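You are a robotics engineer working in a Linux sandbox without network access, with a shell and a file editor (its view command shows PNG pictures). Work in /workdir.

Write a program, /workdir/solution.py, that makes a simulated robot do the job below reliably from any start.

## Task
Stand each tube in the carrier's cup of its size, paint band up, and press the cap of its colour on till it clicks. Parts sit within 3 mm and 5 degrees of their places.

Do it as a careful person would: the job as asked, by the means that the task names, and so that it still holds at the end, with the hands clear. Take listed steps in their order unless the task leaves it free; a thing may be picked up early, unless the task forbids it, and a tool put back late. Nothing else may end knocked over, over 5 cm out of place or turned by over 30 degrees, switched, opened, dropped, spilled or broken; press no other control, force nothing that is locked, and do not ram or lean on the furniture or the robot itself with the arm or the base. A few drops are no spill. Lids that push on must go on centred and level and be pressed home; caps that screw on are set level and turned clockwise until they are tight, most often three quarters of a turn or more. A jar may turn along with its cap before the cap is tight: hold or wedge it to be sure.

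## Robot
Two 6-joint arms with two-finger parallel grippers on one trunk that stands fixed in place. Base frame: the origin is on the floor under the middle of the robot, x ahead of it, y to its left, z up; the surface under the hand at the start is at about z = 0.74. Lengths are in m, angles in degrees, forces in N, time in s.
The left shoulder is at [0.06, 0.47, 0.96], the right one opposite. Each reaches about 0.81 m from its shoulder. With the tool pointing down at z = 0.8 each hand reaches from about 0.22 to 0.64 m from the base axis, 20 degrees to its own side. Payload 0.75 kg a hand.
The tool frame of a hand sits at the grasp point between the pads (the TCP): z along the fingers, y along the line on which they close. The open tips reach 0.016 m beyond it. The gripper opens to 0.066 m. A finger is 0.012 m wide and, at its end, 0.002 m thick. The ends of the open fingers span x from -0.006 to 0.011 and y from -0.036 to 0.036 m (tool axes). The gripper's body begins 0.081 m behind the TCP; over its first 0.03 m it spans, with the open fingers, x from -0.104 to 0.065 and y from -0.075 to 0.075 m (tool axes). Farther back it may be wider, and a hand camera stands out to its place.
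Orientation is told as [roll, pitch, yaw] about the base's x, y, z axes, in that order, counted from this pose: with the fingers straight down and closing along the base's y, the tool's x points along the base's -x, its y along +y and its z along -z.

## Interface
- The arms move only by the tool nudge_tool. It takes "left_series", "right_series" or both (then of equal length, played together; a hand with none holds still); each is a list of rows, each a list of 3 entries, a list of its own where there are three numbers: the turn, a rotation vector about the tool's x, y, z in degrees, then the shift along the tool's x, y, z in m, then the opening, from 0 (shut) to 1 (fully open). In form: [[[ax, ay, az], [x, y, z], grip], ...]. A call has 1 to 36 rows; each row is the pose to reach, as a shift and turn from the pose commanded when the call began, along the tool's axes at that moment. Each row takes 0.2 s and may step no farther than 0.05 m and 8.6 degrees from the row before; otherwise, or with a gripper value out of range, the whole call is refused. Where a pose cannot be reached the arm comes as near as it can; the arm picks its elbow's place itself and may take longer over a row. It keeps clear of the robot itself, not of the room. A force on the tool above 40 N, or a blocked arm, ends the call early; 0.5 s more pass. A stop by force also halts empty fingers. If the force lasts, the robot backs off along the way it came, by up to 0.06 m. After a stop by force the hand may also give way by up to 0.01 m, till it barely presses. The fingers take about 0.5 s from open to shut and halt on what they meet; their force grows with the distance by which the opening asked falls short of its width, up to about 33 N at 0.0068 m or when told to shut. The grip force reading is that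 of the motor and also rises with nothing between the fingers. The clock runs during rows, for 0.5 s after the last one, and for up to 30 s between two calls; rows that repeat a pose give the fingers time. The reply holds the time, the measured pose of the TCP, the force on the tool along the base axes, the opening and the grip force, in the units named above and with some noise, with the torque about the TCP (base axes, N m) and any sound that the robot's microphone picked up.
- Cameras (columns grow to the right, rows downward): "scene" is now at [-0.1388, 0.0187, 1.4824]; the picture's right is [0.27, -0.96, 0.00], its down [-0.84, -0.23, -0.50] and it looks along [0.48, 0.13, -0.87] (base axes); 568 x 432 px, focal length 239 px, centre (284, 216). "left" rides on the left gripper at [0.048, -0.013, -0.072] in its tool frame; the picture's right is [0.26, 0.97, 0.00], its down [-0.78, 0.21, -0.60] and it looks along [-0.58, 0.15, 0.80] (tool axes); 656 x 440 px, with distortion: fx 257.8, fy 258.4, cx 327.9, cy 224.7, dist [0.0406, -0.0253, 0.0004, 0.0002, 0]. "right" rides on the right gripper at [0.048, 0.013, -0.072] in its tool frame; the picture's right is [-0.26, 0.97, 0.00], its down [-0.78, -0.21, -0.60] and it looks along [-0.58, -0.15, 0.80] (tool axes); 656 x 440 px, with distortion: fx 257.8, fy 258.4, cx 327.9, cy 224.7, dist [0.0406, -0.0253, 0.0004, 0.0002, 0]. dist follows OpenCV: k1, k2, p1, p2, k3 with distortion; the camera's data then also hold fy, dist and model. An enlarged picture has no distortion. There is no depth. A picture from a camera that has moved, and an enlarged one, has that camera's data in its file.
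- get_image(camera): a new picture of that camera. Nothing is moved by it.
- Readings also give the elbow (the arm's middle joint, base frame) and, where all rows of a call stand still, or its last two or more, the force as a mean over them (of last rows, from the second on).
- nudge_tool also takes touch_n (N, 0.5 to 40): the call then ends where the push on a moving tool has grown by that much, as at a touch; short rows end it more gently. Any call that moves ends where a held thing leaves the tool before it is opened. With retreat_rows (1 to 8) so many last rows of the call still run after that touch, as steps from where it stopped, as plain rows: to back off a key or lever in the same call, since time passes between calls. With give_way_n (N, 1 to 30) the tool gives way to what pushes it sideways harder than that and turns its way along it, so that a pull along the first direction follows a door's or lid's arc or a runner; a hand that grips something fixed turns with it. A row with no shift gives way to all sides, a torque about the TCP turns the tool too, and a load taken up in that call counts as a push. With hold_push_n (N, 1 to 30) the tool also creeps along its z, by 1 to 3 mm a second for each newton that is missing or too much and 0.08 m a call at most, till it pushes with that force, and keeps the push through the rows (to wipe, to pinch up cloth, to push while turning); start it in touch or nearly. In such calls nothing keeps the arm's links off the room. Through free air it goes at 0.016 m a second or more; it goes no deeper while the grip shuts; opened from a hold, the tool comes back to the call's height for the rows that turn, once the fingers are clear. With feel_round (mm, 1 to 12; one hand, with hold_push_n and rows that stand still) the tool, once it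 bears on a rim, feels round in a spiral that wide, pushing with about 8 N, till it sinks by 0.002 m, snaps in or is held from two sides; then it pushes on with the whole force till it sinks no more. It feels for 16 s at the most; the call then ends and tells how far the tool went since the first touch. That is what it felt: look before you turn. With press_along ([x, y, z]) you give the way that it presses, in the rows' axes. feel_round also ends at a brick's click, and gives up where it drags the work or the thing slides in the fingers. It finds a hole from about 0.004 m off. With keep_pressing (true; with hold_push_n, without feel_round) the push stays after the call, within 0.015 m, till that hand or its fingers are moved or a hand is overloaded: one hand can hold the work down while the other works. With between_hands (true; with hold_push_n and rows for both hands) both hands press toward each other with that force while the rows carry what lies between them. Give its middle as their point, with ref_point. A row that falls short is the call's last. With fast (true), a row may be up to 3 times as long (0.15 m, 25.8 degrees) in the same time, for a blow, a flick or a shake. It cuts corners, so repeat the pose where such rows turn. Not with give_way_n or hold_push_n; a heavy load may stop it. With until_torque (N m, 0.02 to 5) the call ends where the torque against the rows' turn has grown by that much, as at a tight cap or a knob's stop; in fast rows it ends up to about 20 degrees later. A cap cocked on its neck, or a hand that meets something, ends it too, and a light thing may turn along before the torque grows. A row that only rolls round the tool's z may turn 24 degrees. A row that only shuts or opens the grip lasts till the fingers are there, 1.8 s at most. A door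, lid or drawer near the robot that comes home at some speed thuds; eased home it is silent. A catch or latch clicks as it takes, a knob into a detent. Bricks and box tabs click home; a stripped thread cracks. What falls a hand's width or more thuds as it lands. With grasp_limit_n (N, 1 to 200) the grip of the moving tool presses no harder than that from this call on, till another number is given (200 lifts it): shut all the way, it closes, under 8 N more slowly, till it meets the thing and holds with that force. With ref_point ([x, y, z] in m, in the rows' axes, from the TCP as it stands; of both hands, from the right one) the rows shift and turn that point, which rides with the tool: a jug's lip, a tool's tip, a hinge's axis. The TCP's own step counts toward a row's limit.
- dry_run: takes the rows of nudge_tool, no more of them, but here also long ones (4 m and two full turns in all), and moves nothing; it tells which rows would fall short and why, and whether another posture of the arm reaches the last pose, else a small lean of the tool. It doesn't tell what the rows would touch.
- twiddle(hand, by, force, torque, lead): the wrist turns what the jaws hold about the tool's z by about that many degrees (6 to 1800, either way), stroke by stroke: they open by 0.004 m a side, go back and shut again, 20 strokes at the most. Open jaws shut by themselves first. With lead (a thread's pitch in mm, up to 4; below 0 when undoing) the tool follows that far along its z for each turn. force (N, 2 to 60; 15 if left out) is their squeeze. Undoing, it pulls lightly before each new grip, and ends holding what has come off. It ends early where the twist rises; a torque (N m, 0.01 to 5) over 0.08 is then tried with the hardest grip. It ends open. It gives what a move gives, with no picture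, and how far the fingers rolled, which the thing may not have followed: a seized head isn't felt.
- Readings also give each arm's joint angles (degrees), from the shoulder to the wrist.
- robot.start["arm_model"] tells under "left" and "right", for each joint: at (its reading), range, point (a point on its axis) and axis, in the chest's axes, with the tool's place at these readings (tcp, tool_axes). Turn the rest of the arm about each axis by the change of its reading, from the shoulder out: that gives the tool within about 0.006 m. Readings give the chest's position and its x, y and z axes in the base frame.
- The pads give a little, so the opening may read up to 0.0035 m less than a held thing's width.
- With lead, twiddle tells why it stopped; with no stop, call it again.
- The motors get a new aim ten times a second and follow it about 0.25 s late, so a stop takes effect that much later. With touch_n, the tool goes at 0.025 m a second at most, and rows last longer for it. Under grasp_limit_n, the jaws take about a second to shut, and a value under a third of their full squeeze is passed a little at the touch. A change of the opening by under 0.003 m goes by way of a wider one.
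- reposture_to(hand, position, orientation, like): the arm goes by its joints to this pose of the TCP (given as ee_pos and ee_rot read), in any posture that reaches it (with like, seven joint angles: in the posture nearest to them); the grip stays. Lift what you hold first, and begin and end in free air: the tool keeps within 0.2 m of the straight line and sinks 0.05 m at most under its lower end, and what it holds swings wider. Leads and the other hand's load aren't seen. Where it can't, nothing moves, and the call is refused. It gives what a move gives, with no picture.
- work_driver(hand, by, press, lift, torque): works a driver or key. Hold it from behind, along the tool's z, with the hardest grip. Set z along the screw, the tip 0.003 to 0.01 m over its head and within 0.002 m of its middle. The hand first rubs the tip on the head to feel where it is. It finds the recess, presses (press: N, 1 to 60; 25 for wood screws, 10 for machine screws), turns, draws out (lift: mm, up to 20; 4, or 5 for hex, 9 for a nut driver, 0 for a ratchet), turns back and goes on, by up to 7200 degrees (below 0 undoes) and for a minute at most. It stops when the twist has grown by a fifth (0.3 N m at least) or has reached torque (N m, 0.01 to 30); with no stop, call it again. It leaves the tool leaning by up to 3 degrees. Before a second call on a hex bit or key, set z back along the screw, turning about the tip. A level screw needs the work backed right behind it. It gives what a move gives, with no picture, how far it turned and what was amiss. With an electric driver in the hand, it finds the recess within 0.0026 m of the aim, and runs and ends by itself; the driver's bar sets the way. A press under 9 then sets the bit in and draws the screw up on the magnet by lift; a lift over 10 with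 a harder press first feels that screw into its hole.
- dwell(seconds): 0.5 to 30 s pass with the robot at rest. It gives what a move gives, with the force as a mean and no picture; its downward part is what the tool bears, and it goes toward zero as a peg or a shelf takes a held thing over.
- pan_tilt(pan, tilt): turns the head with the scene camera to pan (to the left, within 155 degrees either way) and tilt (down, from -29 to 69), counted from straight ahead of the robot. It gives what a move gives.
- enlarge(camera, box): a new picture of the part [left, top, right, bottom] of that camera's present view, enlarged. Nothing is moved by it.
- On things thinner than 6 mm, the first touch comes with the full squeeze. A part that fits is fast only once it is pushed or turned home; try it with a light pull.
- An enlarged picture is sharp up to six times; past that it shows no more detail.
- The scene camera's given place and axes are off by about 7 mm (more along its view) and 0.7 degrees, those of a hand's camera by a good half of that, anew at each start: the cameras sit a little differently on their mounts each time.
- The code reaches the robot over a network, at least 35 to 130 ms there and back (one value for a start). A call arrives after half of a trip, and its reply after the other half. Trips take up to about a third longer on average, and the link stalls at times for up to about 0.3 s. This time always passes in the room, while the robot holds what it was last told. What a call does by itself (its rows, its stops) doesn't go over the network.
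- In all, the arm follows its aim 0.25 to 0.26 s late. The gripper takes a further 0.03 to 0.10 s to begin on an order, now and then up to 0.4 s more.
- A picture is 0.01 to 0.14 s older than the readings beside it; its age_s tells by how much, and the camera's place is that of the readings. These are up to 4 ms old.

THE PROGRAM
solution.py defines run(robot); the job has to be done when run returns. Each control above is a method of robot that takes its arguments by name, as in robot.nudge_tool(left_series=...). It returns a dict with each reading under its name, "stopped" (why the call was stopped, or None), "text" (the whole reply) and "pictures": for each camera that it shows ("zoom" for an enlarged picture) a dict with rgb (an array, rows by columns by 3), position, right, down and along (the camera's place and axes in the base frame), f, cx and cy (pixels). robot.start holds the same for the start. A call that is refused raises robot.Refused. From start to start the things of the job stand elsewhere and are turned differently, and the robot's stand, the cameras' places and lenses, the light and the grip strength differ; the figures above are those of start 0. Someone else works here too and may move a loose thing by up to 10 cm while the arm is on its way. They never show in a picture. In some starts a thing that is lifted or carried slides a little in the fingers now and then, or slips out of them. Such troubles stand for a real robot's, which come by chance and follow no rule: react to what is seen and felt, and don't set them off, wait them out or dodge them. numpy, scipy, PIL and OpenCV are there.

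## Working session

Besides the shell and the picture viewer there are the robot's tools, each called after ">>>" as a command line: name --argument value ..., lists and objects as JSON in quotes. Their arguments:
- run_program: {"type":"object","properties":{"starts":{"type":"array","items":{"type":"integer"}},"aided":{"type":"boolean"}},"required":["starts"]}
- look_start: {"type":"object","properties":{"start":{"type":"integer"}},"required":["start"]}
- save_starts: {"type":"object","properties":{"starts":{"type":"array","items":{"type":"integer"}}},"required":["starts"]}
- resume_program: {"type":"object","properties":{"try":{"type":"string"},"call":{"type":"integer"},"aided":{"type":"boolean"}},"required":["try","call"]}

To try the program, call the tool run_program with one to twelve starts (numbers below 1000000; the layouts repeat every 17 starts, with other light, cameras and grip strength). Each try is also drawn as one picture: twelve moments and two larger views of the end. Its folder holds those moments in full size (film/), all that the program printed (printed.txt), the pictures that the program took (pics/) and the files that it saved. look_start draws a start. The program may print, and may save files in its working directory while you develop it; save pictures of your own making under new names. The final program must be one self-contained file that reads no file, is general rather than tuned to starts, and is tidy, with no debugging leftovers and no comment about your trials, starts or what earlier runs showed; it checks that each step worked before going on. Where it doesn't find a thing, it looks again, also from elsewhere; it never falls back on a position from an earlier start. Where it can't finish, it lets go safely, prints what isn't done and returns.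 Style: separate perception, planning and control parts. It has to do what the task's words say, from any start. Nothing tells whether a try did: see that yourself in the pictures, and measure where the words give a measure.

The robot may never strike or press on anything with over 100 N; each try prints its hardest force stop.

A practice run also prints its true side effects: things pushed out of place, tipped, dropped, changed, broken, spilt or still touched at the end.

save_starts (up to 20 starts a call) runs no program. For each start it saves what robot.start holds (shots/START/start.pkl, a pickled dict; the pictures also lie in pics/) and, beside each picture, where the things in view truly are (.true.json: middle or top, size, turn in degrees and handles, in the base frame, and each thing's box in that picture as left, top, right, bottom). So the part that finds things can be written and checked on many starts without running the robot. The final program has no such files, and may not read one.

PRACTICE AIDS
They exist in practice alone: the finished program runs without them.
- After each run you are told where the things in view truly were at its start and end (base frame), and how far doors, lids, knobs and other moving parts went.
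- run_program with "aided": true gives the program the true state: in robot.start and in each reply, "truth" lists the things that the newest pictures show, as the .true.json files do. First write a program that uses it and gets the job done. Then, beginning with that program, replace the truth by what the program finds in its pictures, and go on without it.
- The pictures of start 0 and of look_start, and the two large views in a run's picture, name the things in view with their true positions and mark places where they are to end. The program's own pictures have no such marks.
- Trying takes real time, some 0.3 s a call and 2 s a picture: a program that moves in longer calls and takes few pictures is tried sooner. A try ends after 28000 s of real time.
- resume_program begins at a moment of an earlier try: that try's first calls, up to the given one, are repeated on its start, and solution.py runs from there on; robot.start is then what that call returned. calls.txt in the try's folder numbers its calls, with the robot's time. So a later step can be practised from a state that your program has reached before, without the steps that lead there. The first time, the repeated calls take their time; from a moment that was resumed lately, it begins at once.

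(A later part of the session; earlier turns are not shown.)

```bash
cd /workdir/dev; cat src/h_job.py
```

```text
# --------------------------------------------------------------------------
# The job
# --------------------------------------------------------------------------

class Job:
    """Takes one part after another home, and takes stock after any setback."""

    HEAD_POSES = ((0, 50), (14, 55), (-14, 45))
    LOOKOUTS = ((0.38, 0.12), (0.62, 0.12), (0.62, 0.4), (0.38, 0.4))
    MOST_STEPS, MOST_FAILURES = 80, 9

    def __init__(self, robot):
        self.carrier = Carrier()
        self.tubes = [Tube(colour, self.carrier) for colour in TUBE_RADII]
        self.caps = [Cap(tube) for tube in self.tubes]
        self.parts = [self.carrier, *self.tubes, *self.caps]
        self.belief = Belief({side: Chain(side, robot.start) for side in SIDES}, self.parts)
        self.rig = Rig(robot, self.belief)
        self.eyes = Eyes(self.rig, self.belief)
        self.planner = Planner(self.belief, self.carrier)
        self.skills = Skills(self.rig, self.eyes, self.planner)
        self.uncalibrated, self.order, self.failures = list(SIDES), (), Counter()

    # Taking stock

    def outlooks(self):
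        """Points one camera after another at the table, and yields its name."""
        for side in SIDES:
            self.skills.park(side)
        for pan, tilt in self.HEAD_POSES:
            self.rig.move("pan_tilt", pan=pan, tilt=tilt)
            self.eyes.take("scene")
            yield "scene"
        for side, (x, y) in itertools.product(SIDES, self.LOOKOUTS):
            if self.skills.overlook(side, np.array([x, y * self.belief.chains[side].sign, TABLE])):
                yield side

    def survey(self):
        """See or find each part that isn't in a hand, if need be from elsewhere."""
        belief = self.belief
        lost = [part for part in self.parts if belief.parent.get(part) not in SIDES
                and (belief.knows(part) or self.failures[part] < self.MOST_FAILURES)]

        def located(survey, part):
            hangs_on_lost = part in belief.parent and not belief.knows(part)
            return not hangs_on_lost and (survey.confirm(part) or survey.search(part))

        for camera in self.outlooks():
            survey = Survey(self.eyes, camera)
            lost = [part for part in lost if not located(survey, part)]
            if not lost:
                return
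        self.failures.update(3 * lost)

    def calibrate(self, side):
        """Learn an arm's errors from seeing the parts in several postures."""
        layout, shoulder = self.belief.layout(), self.belief.chains[side].shoulder
        places = sorted((pose[:3, 3] for pose in layout.values()), key=lambda p: length(p - shoulder))
        target = (np.mean(places[:4], axis=0) + layout[self.carrier][:3, 3]) / 2
        self.skills.park(OTHER[side])
        for posture in self.planner.calibration_postures(side, target):
            self.skills.travel(side, posture)
            self.eyes.look(side, self.parts)

    def note_rack(self):
        """The tubes start out on two rails, which stay in the way."""
        for tube in filter(self.belief.knows, self.tubes):
            pose = self.belief.pose(tube)
            across = unit(np.cross(pose[:3, 2], UP))
            for along in (-0.04, 0.04):
                centre = carry(pose, along * UP)
                self.belief.fixtures.append(np.r_[centre[:2], TABLE + 0.018, across, 0.04, 0.009])

    def take_stock(self):
        for side in SIDES:
            self.skills.back_off(side)
        self.survey()
        if not self.belief.knows(self.carrier):
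            raise Setback("the carrier isn't to be found")
        while self.uncalibrated:
            self.calibrate(self.uncalibrated[0])
            self.uncalibrated.pop(0)
        if not self.belief.fixtures:
            self.note_rack()
        self.order = self.planner.order([cap for cap in self.caps if not self.done(cap)])

    # Working

    def seated(self, part):
        return self.belief.knows(part) and self.belief.parent[part] is part.mate

    def done(self, part):
        return self.seated(part) and (isinstance(part, Tube) or part in self.skills.clicked)

    def next_part(self):
        """What is in a hand comes first, then each tube and its cap in turn.

        A part that keeps failing is left for later, and in the end given up.
        """
        for side in SIDES:
            held = self.belief.held_by(side)
            if held and self.failures[held] < 2 * self.MOST_FAILURES:
                return held
        due = [cap if self.done(cap.mate) else cap.mate for cap in self.order]
        due = [part for part in due if not self.done(part) and self.belief.knows(part)
               and self.failures[part] < self.MOST_FAILURES]
        return min(due, key=lambda part: self.failures[part] // 3, default=None)

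    def fetch(self, part):
        stance = self.planner.best_picking(part, self.belief.layout())
        if stance.cost == np.inf:
            self.skills.inspect(part)
            stance = self.planner.best_picking(part, self.belief.layout())
        self.skills.pick(part, possible(stance, "take the %s to its place" % part.name))

    def deliver(self, side, part):
        """Take a held part home, or pass it on if that is the easier way."""
        planner, skills = self.planner, self.skills
        layout, grip = self.belief.layout(), self.belief.local[part]
        direct = planner.placing(side, part, grip, layout)
        detour = planner.passing_on(part, layout)(side, grip) if direct.cost > planner.EASY else direct
        if detour.cost < direct.cost and detour.side != side:
            skills.hand_over(side, part, detour.grip)
        elif detour.cost < direct.cost:
            skills.set_down(part, detour)
        else:
            fit = skills.stand if isinstance(part, Tube) else skills.press_on
            fit(part, possible(direct, "place the %s as it is held" % part.name))

    def put_away(self, side, part):
        stance = self.planner.resting(side, part)
        self.skills.set_down(part, possible(stance, "put the %s down" % part.name))

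    def advance(self, part):
        """Take a part one step nearer to its home."""
        parent = self.belief.parent[part]
        if parent is None:
            self.fetch(part)
        elif parent not in SIDES:
            stance = self.planner.pushing(part, self.belief.layout())
            self.skills.push_home(part, possible(stance, "press on the %s" % part.name))
        elif self.failures[part] < self.MOST_FAILURES and (
                isinstance(part, Tube) or self.done(part.mate)):
            self.deliver(parent, part)
        else:
            self.put_away(parent, part)

    def work(self):
        """Go on until, after a fresh look, nothing is left that can be done."""
        unsure = True
        for _ in range(self.MOST_STEPS):
            part = None
            try:
                if unsure:
                    self.take_stock()
                part = self.next_part()
                if part is None and unsure:
                    return
                unsure = part is None
                if part:
                    self.advance(part)
            except Setback as setback:
                self.note(part, setback)
                unsure = True
                if self.failures[None] > self.MOST_FAILURES:
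                    return

    def note(self, part, setback):
        print("Setback:", setback)
        self.failures[part] += 1
        self.belief.loosen()
        for side in SIDES:
            self.planner.avoid(side)

    def finish(self):
        """Empty and clear the hands, and tell what is left undone."""
        for side in SIDES:
            try:
                self.skills.back_off(side)
                if self.belief.held_by(side):
                    self.put_away(side, self.belief.held_by(side))
                self.skills.park(side)
            except Setback as setback:
                print("The %s hand isn't clear: %s" % (side, setback))
        undone = [part.name for part in self.tubes + self.caps if not self.done(part)]
        print("Not done: " + ", ".join(undone) if undone else "All tubes stand and all caps clicked.")


def run(robot):
    job = Job(robot)
    job.work()
    job.finish()
```

```bash
cd /workdir/dev; cat src/g_skills.py
```

```text
# --------------------------------------------------------------------------
# Control: moves guided by sight
# --------------------------------------------------------------------------

class Skills:
    """Picking a part, passing it on, fitting it and letting it go."""

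    SLIDE = spreads(0.5, 0.05, 0.5, 0.1, 0.8, 0.1)
    GRASP = spreads(1.5, 0.3, 1.5, 0.6, 2, 0.6)
    PLAY = spreads(0.5, 0.5, 0.3, 0.7, 0.7, 0)
    SNUG = spreads(0.2, 0.2, 0.7, 0.5, 0.5, 0)
    RUN_UP = 0.02
    HOVER_GAPS = (0.01, 0.004) + (0.003,) * 7
    ALIGNED = {Tube: 0.0009, Cap: 0.0005}
    TRIES = 4

    def __init__(self, rig, eyes, planner):
        self.rig, self.eyes, self.planner = rig, eyes, planner
        self.arms, self.belief, self.clicked = rig.arms, eyes.belief, set()

    # Moving

    def travel(self, side, posture):
        self.arms[side].travel(self.planner.route(side, posture))
        self.allow_slide(side, 4)

    def park(self, side):
        posture = self.planner.parked(side)
        if np.max(np.abs(posture - self.belief.true_joints(side))) > 6 * DEG:
            self.travel(side, posture)

    def posture_for(self, side, tool, near):
        posture = self.planner.follow(side, near, tool)
        if posture is None:
            raise Setback("the %s arm can't reach there" % side)
        return posture

    def bring(self, side, tool):
        self.arms[side].step(self.posture_for(side, tool, self.belief.true_joints(side)))

    def shift(self, side, way):
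        """Draw the hand along a straight way, as far as the arm reaches."""
        start, count = self.belief.pose(side), int(length(way) / 0.031) + 1
        for share in np.arange(1, count + 1) / count:
            posture = self.planner.follow(side, self.belief.true_joints(side),
                                          shifted(start, share * way))
            if posture is not None:
                self.arms[side].step(posture)

    def posture_with(self, side, part, goal):
        """The nearest posture that has the held part at a pose."""
        tool = turned_like(goal, self.belief.pose(part)) @ inverse(self.belief.local[part])
        return self.posture_for(side, tool, self.belief.true_joints(side))

    def steer(self, side, part, goal):
        self.arms[side].step(self.posture_with(side, part, goal))

    def allow_slide(self, side, scale=1):
        held = self.belief.held_by(side)
        if held:
            self.belief.doubt(held, scale ** 2 * self.SLIDE)

    def overlook(self, side, target):
        """Take a hand to where it looks down on the target; false if it can't."""
        self.park(OTHER[side])
        posture = self.planner.overlooking(side, target)
        if posture is not None:
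            self.travel(side, posture)
        return posture is not None

    def inspect(self, part):
        """Look at a part from close by, with the nearer hand."""
        place = self.belief.pose(part)[:3, 3]
        side = "left" if place[1] > 0 else "right"
        if self.overlook(side, place):
            self.eyes.look(side, self.belief.parts)

    # Gripping

    def holds(self, side, part):
        return -0.005 < self.arms[side].width - 2 * part.radius < 0.002

    def check_hold(self, side, part):
        if not self.holds(side, part):
            raise Setback("the %s hand doesn't hold the %s" % (side, part.name))

    def approach(self, part, stance, way_out):
        """Come into a stance against the way out, looking as the hand nears."""
        side, hand = stance.side, self.belief.chains[stance.side].pose(stance.q)

        def tool(distance):
            pose = turned_like(self.belief.pose(part), hand @ stance.grip)
            return shifted(pose @ inverse(stance.grip), distance * way_out)

        self.travel(side, self.posture_for(side, tool(Planner.LIFT), stance.q))
        for distance in (0.038, 0.014, 0):
            self.eyes.observe(side, [part])
            if self.belief.pose(part)[:3, 2] @ (hand @ stance.grip)[:3, 2] < 0:
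                raise Setback("the %s lies the other way round" % part.name)
            self.bring(side, tool(distance))

    def grasp(self, part, stance, way_out):
        """Shut the fingers on a part, which then rides centred between them."""
        side = stance.side
        self.arms[side].set_fingers(opening_for(part))
        self.approach(part, stance, way_out)
        self.arms[side].set_fingers(0)
        self.check_hold(side, part)
        hand = self.belief.pose(side)
        local = inverse(hand) @ self.belief.pose(part)
        local = righted(local, unit(local[:3, 2] * (1, 0, 1)))
        local[1, 3] = 0
        self.belief.hang(part, side, hand @ local, self.GRASP)

    def look_at_load(self, side, part):
        self.check_hold(side, part)
        self.allow_slide(side, 2)
        self.eyes.observe(side, [part])

    def pick(self, part, stance):
        self.park(OTHER[stance.side])
        try:
            self.grasp(part, stance, UP)
        except Setback:
            if part in self.eyes.missed:
                Survey(self.eyes, stance.side).search(part)
            raise
        self.shift(stance.side, Planner.LIFT * UP)
        self.look_at_load(stance.side, part)

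    def hand_over(self, giver, tube, grip):
        taker = OTHER[giver]
        giving, taking = self.planner.meeting(tube, giver, grip)
        self.park(taker)
        self.travel(giver, giving.q)
        self.look_at_load(giver, tube)
        self.grasp(tube, taking, -self.belief.chains[taker].pose(taking.q)[:3, 2])
        self.arms[giver].set_fingers(opening_for(tube))
        self.shift(giver, -Planner.LIFT * self.belief.pose(giver)[:3, 2])
        self.look_at_load(taker, tube)

    def set_down(self, part, stance):
        side = stance.side
        tool = self.belief.chains[side].pose(stance.q)
        rest = tool @ stance.grip
        self.park(OTHER[side])
        self.travel(side, self.posture_for(side, shifted(tool, Planner.LIFT * UP), stance.q))
        for height in (0.03, 0.008, 0.001):
            self.look_at_load(side, part)
            self.steer(side, part, shifted(rest, height * UP))
        self.let_go(side, part, None, rest, spreads(3, 3, 2, 0.5, 0.5, 2))

    def let_go(self, side, part, parent, pose, covariance):
        """Open, draw back and see that the part has stayed."""
        self.arms[side].set_fingers(opening_for(part))
        self.belief.hang(part, parent, pose, covariance)
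        self.shift(side, Planner.LIFT * UP)
        self.eyes.observe(side, [part], ["scene"], box_around(pose[:3, 3], 0.07))

    def back_off(self, side):
        """After a setback: stop pushing, see what the hand holds and draw it clear."""
        arm, held = self.arms[side], self.belief.held_by(side)
        if arm.stopped:
            arm.relax()
        if held:
            arm.set_fingers(0)
            if not self.holds(side, held):
                self.belief.forget(held)
        if not self.belief.held_by(side) and arm.opening == 0:
            arm.set_fingers(min(arm.width + 0.02, FULL_OPENING))
        if self.planner.travel_gap(side)(self.belief.true_joints(side)) < 0.015:
            hand = self.belief.pose(side)
            self.shift(side, Planner.LIFT * (-hand[:3, 2] if hand[2, 3] > TABLE + 0.22 else UP))

    # Fitting a tube into its cup or a cap onto its tube

    def over_mouth(self, part, gap):
        """The part's pose with its lower end so far above its mate's mouth."""
        return part.home(self.belief.layout()) @ pose_of((part.depth + gap) * UP)

    def offset(self, part):
        """How far the part's lower end is beside the mouth, and above it."""
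        end = carry(inverse(self.over_mouth(part, 0)) @ self.belief.pose(part), -part.half * UP)
        return length(end[:2]), end[2] + part.half

    def mouth(self, part):
        return carry(self.over_mouth(part, 0), -part.half * UP)

    def take_places(self, part, stance):
        """Carry the part high over its home and call the other hand to watch.

        Returns a function that looks at the part and its mate from all sides.
        """
        side, other = stance.side, OTHER[stance.side]
        self.park(other)
        self.travel(side, self.planner.waiting(part, stance))
        around = np.array([part.radius + 0.005, part.radius + 0.005, 0.02])
        post = self.planner.watching(other, box_around(self.mouth(part), around), stance.q)
        if post is not None:
            self.travel(other, post)
        helpers = ["scene"] if post is None else [other, "scene"]

        def watch(slide=1):
            self.check_hold(side, part)
            self.allow_slide(side, slide)
            focus = box_around(self.mouth(part), np.array([0.04, 0.04, 0.085]))
            self.eyes.observe(side, [part.mate, part], helpers, focus)

        return watch

    def hover(self, side, part, watch):
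        """Come down, again and again, until the part hangs true just over the mouth."""
        def aligned(scale):
            beside, above = self.offset(part)
            return beside < scale * self.ALIGNED[type(part)] and above < 0.006

        for attempt, gap in enumerate(self.HOVER_GAPS):
            self.arms[side].run_up(*(self.posture_with(side, part, self.over_mouth(part, height))
                                     for height in (gap + self.RUN_UP, gap)))
            if attempt == 0 or aligned(1 + attempt / 10):
                watch()
                if aligned(1.2 + attempt / 10):
                    return True
        return False

    def sink(self, side, part, gap):
        """Lower the part along its mate's axis, with no correction sideways."""
        axis = self.belief.pose(part.mate)[:3, 2]
        arm, start, drop = self.arms[side], self.belief.pose(side), self.offset(part)[1] - gap
        origin, count = self.belief.true_joints(side), int(abs(drop) / 0.012) + 1
        before = origin
        for share in np.arange(1, count + 1) / count:
            posture = self.posture_for(side, shifted(start, -share * drop * axis), origin)
            arm.go_on(posture - before)
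            before = posture

    def enter(self, side, part, watch):
        """Lower the part into or over its mate; false if it doesn't follow."""
        for _ in range(2):
            self.sink(side, part, -0.006)
            watch(slide=3)
            beside, above = self.offset(part)
            if beside > 0.0025 or above > 0:
                return False
            if above < -0.003:
                self.sink(side, part, 0.002 - part.depth)
                watch(slide=3)
                break
        return self.offset(part)[1] < 0.007 - part.depth

    def mate(self, part, stance):
        side, watch = stance.side, self.take_places(part, stance)
        watch()
        clicks = self.rig.clicks
        for gap in np.arange(self.offset(part)[1] - 0.025, 0.04, -0.025):
            self.steer(side, part, self.over_mouth(part, gap))
        for _ in range(self.TRIES):
            if self.hover(side, part, watch) and self.enter(side, part, watch):
                return
            if self.rig.clicks > clicks:
                return
            self.shift(side, (0.02 - self.offset(part)[1]) * UP)
            watch(slide=3)
        raise Setback("the %s won't go home" % part.name)

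    def stand(self, tube, stance):
        self.mate(tube, stance)
        self.let_go(stance.side, tube, tube.mate, tube.home(self.belief.layout()), self.PLAY)

    def press(self, side, cap, forces, clicks):
        """Press ever harder until a click has been heard since the count given."""
        for force in forces:
            if self.rig.clicks == clicks:
                self.arms[side].press_down(force)
        if self.rig.clicks > clicks:
            self.clicked.add(cap)
        self.arms[side].relax()
        self.belief.doubt(cap.mate, self.PLAY)

    def press_on(self, cap, stance):
        clicks = self.rig.clicks
        self.clicked.discard(cap)
        self.mate(cap, stance)
        self.eyes.either_way.discard(cap)
        self.press(stance.side, cap, (12, 16, 20), clicks)
        self.let_go(stance.side, cap, cap.mate, cap.home(self.belief.layout()), self.SNUG)

    def push_home(self, cap, stance):
        """Press with the shut fingertips on a cap that sits on its tube."""
        side = stance.side
        self.park(OTHER[side])
        self.arms[side].set_fingers(0)
        self.approach(cap, stance, UP)
        self.press(side, cap, (10, 18, 26, 30), self.rig.clicks)
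        self.belief.hang(cap, cap.mate, cap.home(self.belief.layout()), self.SNUG)
        self.shift(side, Planner.LIFT * UP)
        if cap not in self.clicked:
            raise Setback("the %s didn't click" % cap.name)
```

```bash
cd /workdir/dev; cat src/e_plan.py
```

```text
# --------------------------------------------------------------------------
# Planning
# --------------------------------------------------------------------------

Stance = namedtuple("Stance", "cost side grip q")
NO_STANCE = Stance(np.inf, None, None, None)


def cheapest(options):
    return min(options, key=lambda option: option.cost, default=NO_STANCE)


def possible(stance, deed):
    if stance.cost == np.inf:
        raise Setback("there is no way to " + deed)
    return stance


def dearer(stance, extra):
    return stance._replace(cost=stance.cost + extra)


def grip_pose(slant, height, depth):
    """A part's pose in the tool frame.

    The fingers are slanted from its axis, meet it so high above its middle,
    and hold it so far beyond the tool's centre point.
    """
    axes = tool_axes(0, slant).T
    return pose_of((PAD_X, 0, depth) - height * axes[:, 2], axes)


def rests_upright(part, grip):
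    """Whether the hand would clear the table with the part standing on it."""
    return isinstance(part, Cap) and -grip[2, 2] > np.cos(62 * DEG)


def opening_for(part):
    return min(2 * part.radius + 0.02, FULL_OPENING)


class Planner:
    """Chooses grips, postures and paths; postures are true joint angles."""

    LIFT = 0.06
    EASY, DETOUR = 8, 5
    LEAST_GAP = 0.004
    TRAVEL_GAP = 0.03
    DECK = np.r_[0.185 - 100, 0, TABLE, UP, 0.095, 100]
    ROOM = np.array([[0.0, -0.75, TABLE], [0.83, 0.75, 1.4]])

    def __init__(self, belief, carrier):
        self.belief, self.chains, self.carrier = belief, belief.chains, carrier
        self.unlucky = {side: np.zeros((0, 6)) for side in SIDES}

    # Single postures

    def obstacles(self, layout, without=()):
        kept = {part: pose for part, pose in layout.items()
                if part not in without and self.belief.parent.get(part) not in SIDES}
        return solids(kept, self.belief.fixtures + [self.DECK])

    def margin(self, side, q):
        return self.chains[side].margin(q - self.belief.errors[side][0])

    def strain(self, side, q):
        """How awkward a posture is: near a stop, straight, or like one that failed."""
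        margin, wrist, elbow = self.margin(side, q) / DEG, abs(q[4]) / DEG, q[2] / DEG
        if margin < 2 or wrist < 10 or elbow < 22:
            return np.inf
        return (max(0, 12 - margin) ** 2 / 50 + max(0, 28 - wrist) ** 2 / 120
                + max(0, 70 - elbow) ** 2 / 700 + 0.25 * abs(q[3]) + 0.05 * abs(q[5])
                + np.sum(np.exp(-(length(self.unlucky[side] - q) / (25 * DEG)) ** 2)))

    def avoid(self, side):
        self.unlucky[side] = np.vstack([self.unlucky[side], self.belief.true_joints(side)])

    def follow(self, side, q, tool):
        """The posture for a tool pose near a given one, if there is such."""
        near = [posture + np.round((q - posture) / (2 * np.pi)) * 2 * np.pi
                for posture in self.chains[side].postures(tool)]
        best = min(near, key=lambda posture: length(posture - q), default=None)
        if best is None or self.margin(side, best) < 0 or np.max(np.abs(best - q)) > 45 * DEG:
            return None
        return best

    def gap(self, side, q, opening, obstacles):
        fingers, body = self.chains[side].balls(q, opening)
        above_table = min(np.min(body[:, 2] - body[:, 3]),
                          np.min(fingers[:, 2] - fingers[:, 3]) + 0.02) - TABLE
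        return min(obstacles.gap(np.vstack([fingers, body])), above_table)

    def stance(self, side, part, grip, pose, obstacles, way_out=UP):
        """The best posture that has the part at a pose and can draw back."""
        tool, options = pose @ inverse(grip), []
        for q in self.chains[side].postures(tool):
            cost = self.strain(side, q)
            back = self.follow(side, q, shifted(tool, self.LIFT * way_out)) if cost < np.inf else None
            if back is None:
                continue
            gap = min(self.gap(side, posture, opening_for(part), obstacles)
                      for posture in (q, (q + back) / 2, back))
            if gap > self.LEAST_GAP:
                cost += 0.3 * min(self.strain(side, back), 5) + 4 * max(0, 1 - gap / 0.025) ** 2
                options.append(Stance(cost, side, grip, q))
        return cheapest(options)

    def best_stance(self, side, part, grip, pose, obstacles):
        """The best stance among the ways round the part's axis."""
        if abs(pose[2, 2]) > 0.7:
            spins = [(0, angle) for angle in np.arange(0, 360, 10) * DEG]
        else:
            down = np.arctan2(-pose[2, 1], -pose[2, 0]) - np.arctan2(grip[2, 1], grip[2, 0])
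            spins = [((roll / 12) ** 2, down + roll * DEG) for roll in range(-30, 31, 10)]
        return cheapest(dearer(self.stance(side, part, grip, spun(pose, angle), obstacles), extra)
                        for extra, angle in spins)

    # Moving a part

    def grips(self, part, pose=pose_of(UP), height=0.017):
        """The grips worth trying for a part that lies at a pose, with their costs."""
        if isinstance(part, Tube):
            depth = max(0.002, TABLE + 0.02 - pose[2, 3])
            return [(abs(slant - 72) / 15, grip_pose(slant * DEG, height, depth))
                    for slant in (58, 65, 72, 80, 90)]
        lean = lean_of(pose) / DEG
        slants = ((0, 15, 30, 40, 48, 55) if lean < 45 else
                  (45, 55, 70, 90) if lean < 135 else (138, 144, 150))
        return [(abs(slant - 30) / 30, grip_pose(slant * DEG, 0.002 * np.sign(90 - slant), 0.009))
                for slant in slants]

    def odd_grips(self, part, pose):
        """Grips that only serve to fetch a part from an awkward place."""
        if isinstance(part, Tube):
            depth, heights = max(0.002, TABLE + 0.02 - pose[2, 3]), (-0.04, -0.02, 0, 0.02, 0.04)
        else:
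            depth, heights = 0.009, (0,)
        return [(50 * abs(height) + abs(slant - 90) / 30, grip_pose(way * slant * DEG, height, depth))
                for slant in (35, 45, 60, 75, 90, 105, 120, 135, 145)
                for way in (1, -1) for height in heights]

    def placing(self, side, part, grip, layout):
        without = (part, part.mate) if isinstance(part, Cap) else (part,)
        return self.best_stance(side, part, grip, part.home(layout), self.obstacles(layout, without))

    def best_placing(self, part, layout, sides=SIDES, **grip_options):
        return cheapest(dearer(self.placing(side, part, grip, layout), extra) for side in sides
                        for extra, grip in self.grips(part, **grip_options))

    def pushing(self, cap, layout):
        """A stance with the shut fingertips just over a cap that sits on its tube."""
        options = []
        for side, slant in itertools.product(SIDES, np.array([0, 15, 30, 45, 60]) * DEG):
            grip = grip_pose(slant, cap.half + 0.003 + 0.0085 * np.sin(slant), 0.016)
            options.append(dearer(self.placing(side, cap, grip, layout), 3 * slant))
        return cheapest(options)

    def picking(self, part, layout, grips, onward, least=0):
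        """The best stance for picking a part, given what each grip costs later on."""
        obstacles, best = self.obstacles(layout, (part,)), NO_STANCE
        stances = [dearer(self.best_stance(side, part, grip, layout[part], obstacles), extra)
                   for side in SIDES for extra, grip in grips]
        for stance in sorted(stances, key=lambda stance: stance.cost):
            if stance.cost + least < best.cost:
                best = cheapest([best, dearer(stance, onward(stance.side, stance.grip).cost)])
        return best

    def direct_picking(self, part, layout):
        return self.picking(part, layout, self.grips(part, layout[part]),
                            lambda side, grip: self.placing(side, part, grip, layout))

    def best_picking(self, part, layout):
        best, onward = self.direct_picking(part, layout), self.passing_on(part, layout)
        if best.cost > self.EASY:
            grips = self.grips(part, layout[part], height=-0.014)
            best = cheapest([best, self.picking(part, layout, grips, onward, self.DETOUR)])
        if best.cost == np.inf:
            best = self.picking(part, layout, self.odd_grips(part, layout[part]), onward, 2 * self.DETOUR)
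        return best

    def passing_on(self, part, layout):
        """A function from a hand and its grip to the stance that passes the part on.

        A tube goes to the other hand, which grips it higher up.  Otherwise
        the part goes to a place on the table where it can be gripped anew.
        """
        obstacles = self.obstacles(layout, (part,))

        @functools.lru_cache(None)
        def rests(upright):
            return self.rests(part, obstacles, upright)

        @functools.lru_cache(None)
        def from_rest(upright, index):
            return self.direct_picking(part, {**layout, part: rests(upright)[index]}).cost

        def onward(side, grip):
            height = inverse(grip)[2, 3] + 0.04
            if isinstance(part, Tube) and height < part.half - 0.012:
                taking = self.best_placing(part, layout, [OTHER[side]], height=height)
                if taking.cost < np.inf:
                    return dearer(taking, self.DETOUR)
            upright = rests_upright(part, grip)
            stances = [self.best_stance(side, part, grip, rest, obstacles) for rest in rests(upright)]
            return cheapest(dearer(stance, self.DETOUR + from_rest(upright, index))
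                            for index, stance in enumerate(stances) if stance.cost < self.EASY)

        return onward

    def rests(self, part, obstacles, upright):
        """Poses in which a part can rest at the roomiest places of the table."""
        spots = [np.array([x, y, TABLE]) for x in np.arange(0.28, 0.61, 0.08)
                 for y in np.arange(-0.32, 0.33, 0.08)]
        rooms = [obstacles.gap(np.r_[spot, part.half][None]) for spot in spots]
        ranks = np.argsort([0.3 * length(spot[:2] - (0.42, 0)) - min(room, 0.1)
                            for spot, room in zip(spots, rooms)])
        spots = [spots[i] for i in ranks if rooms[i] > 0.045]
        if upright:
            return [pose_of(spot + part.half * UP) for spot in spots[:6]]
        height = max(part.radius, 0.017) if isinstance(part, Tube) else part.radius
        return [lying(spot + height * UP, heading) for spot in spots[:6]
                for heading in np.arange(0, 360, 45) * DEG]

    def resting(self, side, part):
        """A stance that puts a held part down on the table, or as near to it as can be."""
        obstacles, grip = self.obstacles(self.belief.layout()), self.belief.local[part]
        return cheapest(
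            dearer(self.best_stance(side, part, grip, shifted(rest, rise * UP), obstacles), 1000 * rise)
            for rest in self.rests(part, obstacles, rests_upright(part, grip))
            for rise in (0, 0.01, 0.025))

    def order(self, caps):
        """The order in which finished tubes are least in the way of the rest."""
        layout, row = self.belief.layout(), list(self.carrier.cups)

        def neighbours(cap, others):
            return frozenset(other for other in others
                             if abs(row.index(other.colour) - row.index(cap.colour)) == 1)

        @functools.lru_cache(None)
        def cost_of(cap, done):
            later = dict(layout)
            for finished in done | {cap}:
                for part in (finished.mate, finished):
                    later[part] = part.home(later)
            return sum(min(self.best_placing(part, later).cost, 100) for part in (cap.mate, cap))

        return min(itertools.permutations(caps), key=lambda order: sum(
            cost_of(cap, neighbours(cap, order[:i])) for i, cap in enumerate(order)))

    def meeting(self, tube, giver, grip):
        """Stances for the giving and the taking hand, with the tube upright."""
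        obstacles, options = self.obstacles(self.belief.layout()), []
        for x, turn, spread in itertools.product((0.36, 0.44), (-20, 0, 20), (50, 65, 80)):
            stances = []
            for side, hold in ((giver, self.belief.local[tube]), (OTHER[giver], grip)):
                heading = rotation(0, 0, (turn - self.chains[side].sign * spread) * DEG)
                fingers = inverse(hold)[:3, 2]
                pose = spun(pose_of((x, 0, 1.0), heading), -np.arctan2(fingers[1], fingers[0]))
                way_out = -pose[:3, :3] @ fingers
                stances.append(self.stance(side, tube, hold, pose, obstacles, way_out))
            options.append((sum(stance.cost for stance in stances) + (80 - spread) / 30, stances))
        cost, stances = min(options, key=lambda option: option[0])
        if cost == np.inf:
            raise Setback("the hands can't meet to pass the %s" % tube.name)
        return stances

    # Looking and travelling

    def viewpoint(self, side, target, bearing, rise, distance, roll):
        """The postures that show a target in the free part of the hand's picture."""
        sight = tool_axes(bearing, np.pi / 2 - rise)[:, 2]
        axes = rotation(*sight * roll) @ tool_axes(bearing, np.pi / 2 - rise - 16 * DEG)
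        eye = target - distance * sight
        tool = pose_of(eye - axes @ self.chains[side].camera[:3, 3], axes)
        return eye, [q for q in self.chains[side].postures(tool) if self.strain(side, q) < np.inf]

    def bearing(self, side, target):
        return np.arctan2(*(target - self.chains[side].shoulder)[1::-1])

    def calibration_postures(self, side, target):
        """A few very different postures from which the hand sees the target."""
        obstacles, postures = self.obstacles(self.belief.layout()), []
        for turn, rise, roll in ((0, 70, 0), (0, 65, 70), (35, 35, 0), (-35, 35, 0), (0, 65, -70)):
            for distance in (0.27, 0.31, 0.36, 0.42):
                _, options = self.viewpoint(side, target, self.bearing(side, target) + turn * DEG,
                                            rise * DEG, distance, roll * DEG)
                options = [q for q in options if self.gap(side, q, FULL_OPENING, obstacles) > 0.055]
                if options:
                    postures.append(min(options, key=lambda q: self.strain(side, q)))
                    break
        return postures

    def overlooking(self, side, target):
        """A posture from which the hand looks steeply down on the target, if any."""
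        obstacles = self.obstacles(self.belief.layout())
        for rise, distance, turn in itertools.product((70, 55, 42), (0.32, 0.38, 0.45), (0, 30, -30)):
            _, options = self.viewpoint(side, target, self.bearing(side, target) + turn * DEG,
                                        rise * DEG, distance, 0)
            for q in sorted(options, key=lambda q: self.strain(side, q)):
                high = self.chains[side].pose(q)[2, 3] > TABLE + 0.19
                if high and self.gap(side, q, FULL_OPENING, obstacles) > 0.055:
                    return q
        return None

    def waiting(self, part, stance):
        """A posture above a stance, with the part clear of any tube that stands."""
        tool, home = self.chains[stance.side].pose(stance.q), part.home(self.belief.layout())
        tops = [pose[2, 3] + other.half for other, pose in self.belief.layout().items()
                if self.belief.parent[other] in self.belief.parts]
        least = part.depth + 0.035
        highest = max([top + 0.015 - (home[2, 3] - part.half) for top in tops] + [least])
        posture = stance.q
        for rise in np.linspace(0, highest, 7):
            above = self.follow(stance.side, posture, shifted(tool, rise * UP))
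            if above is None or np.max(np.abs(above - posture)) > 25 * DEG:
                if rise <= least:
                    raise Setback("the %s arm can't wait above the %s" % (stance.side, part.mate.name))
                break
            posture = above
        return posture

    def watching(self, side, points, worker):
        """A posture that shows the points from across the working hand's way."""
        other, target = OTHER[side], points.mean(axis=0)
        obstacles = self.obstacles(self.belief.layout())
        standing = self.obstacles(self.belief.layout(), (self.carrier,))
        at_work = np.vstack(self.chains[other].balls(worker, FULL_OPENING))
        swept = np.vstack([at_work, at_work + (0, 0, 0.04, 0), self.belief.arm_balls(other)])
        across = self.chains[other].pose(worker)[:3, 1]
        options = []
        for turn, rise, distance, roll in itertools.product(
                np.arange(-90, 91, 15), (25, 38, 50), (0.24, 0.3, 0.38, 0.46), (0, -50, 50)):
            bearing = self.bearing(side, target) + turn * DEG
            eye, postures = self.viewpoint(side, target, bearing, rise * DEG, distance, roll * DEG)
            if postures:
                blocked = balls_hide(at_work, eye, points) | standing.hide(eye, points, 0.004)
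                cost = (10 * blocked.mean() + 6 * distance + abs(rise - 35) / 30
                        + 2 * (1 - abs(across[:2] @ (np.cos(bearing), np.sin(bearing)))))
                options += [Stance(cost + 0.5 * self.strain(side, q), side, None, q) for q in postures]
        for option in sorted(options, key=lambda option: option.cost):
            balls = np.vstack(self.chains[side].balls(option.q, FULL_OPENING))
            if min(self.gap(side, option.q, FULL_OPENING, obstacles), ball_gap(balls, swept)) > 0.04:
                return option.q
        return None

    def parked(self, side):
        chain = self.chains[side]
        place = chain.shoulder + (0.24, 0.08 * chain.sign, 0.06)
        return chain.postures(pose_of(place, tool_axes(self.bearing(side, place), 0)))[0]

    def travel_gap(self, side):
        """A function that tells how much room a posture leaves the arm and its load."""
        belief, chain = self.belief, self.chains[side]
        obstacles, other = self.obstacles(belief.layout()), belief.arm_balls(OTHER[side])
        held, foreign = belief.held_by(side), belief.held_by(OTHER[side])
        load = carry_balls(belief.local[held], held.balls()) if held else np.zeros((0, 4))
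        if foreign:
            other = np.vstack([other, carry_balls(belief.pose(foreign), foreign.balls())])

        def gap(q):
            tool = chain.pose(q)
            balls = np.vstack(chain.balls(q, belief.openings[side]) + (carry_balls(tool, load),))
            walls = min(np.min(tool[:3, 3] - self.ROOM[0]), np.min(self.ROOM[1] - tool[:3, 3]))
            return min(obstacles.gap(balls), ball_gap(balls, other), walls,
                       np.min(balls[:, 2] - balls[:, 3]) - TABLE)

        return gap

    def route(self, side, goal):
        """Postures to pass through, in straight lines of the joints, to the goal."""
        chain, start, gap = self.chains[side], self.belief.true_joints(side), self.travel_gap(side)
        ends = [(chain.pose(q)[:3, 3], gap(q) - 0.003) for q in (start, goal)]

        def needed(q):
            place = chain.pose(q)[:3, 3]
            return min([self.TRAVEL_GAP] + [room + 0.1 * length(place - end) for end, room in ends])

        def clear(path):
            for a, b in zip(path, path[1:]):
                count = int(np.max(np.abs(b - a)) / (3 * DEG)) + 2
                if any(gap(q) < needed(q) for q in np.linspace(a, b, count)):
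                    return False
            return True

        def raised(q, rise):
            above = self.follow(side, q, shifted(chain.pose(q), rise * UP)) if rise else None
            return [] if above is None else [above]

        rises = sorted(itertools.product((0, 0.05, 0.1, 0.15), repeat=2), key=sum)
        random = np.random.default_rng(0)
        for attempt in range(20 * len(rises)):
            first, last = rises[attempt % len(rises)]
            detour = []
            if attempt >= len(rises):
                middle = (start + goal) / 2 + random.normal(size=6) * (0.25, 0.2, 0.25, 0.4, 0.4, 0.4)
                detour = [np.clip(middle - (0, 0.35, 0, 0, 0, 0), chain.low + 0.1, chain.high - 0.1)]
            path = [start] + raised(start, first) + detour + raised(goal, last) + [goal]
            if clear(path):
                return path[1:]
        raise Setback("there is no free way for the %s arm" % side)
```

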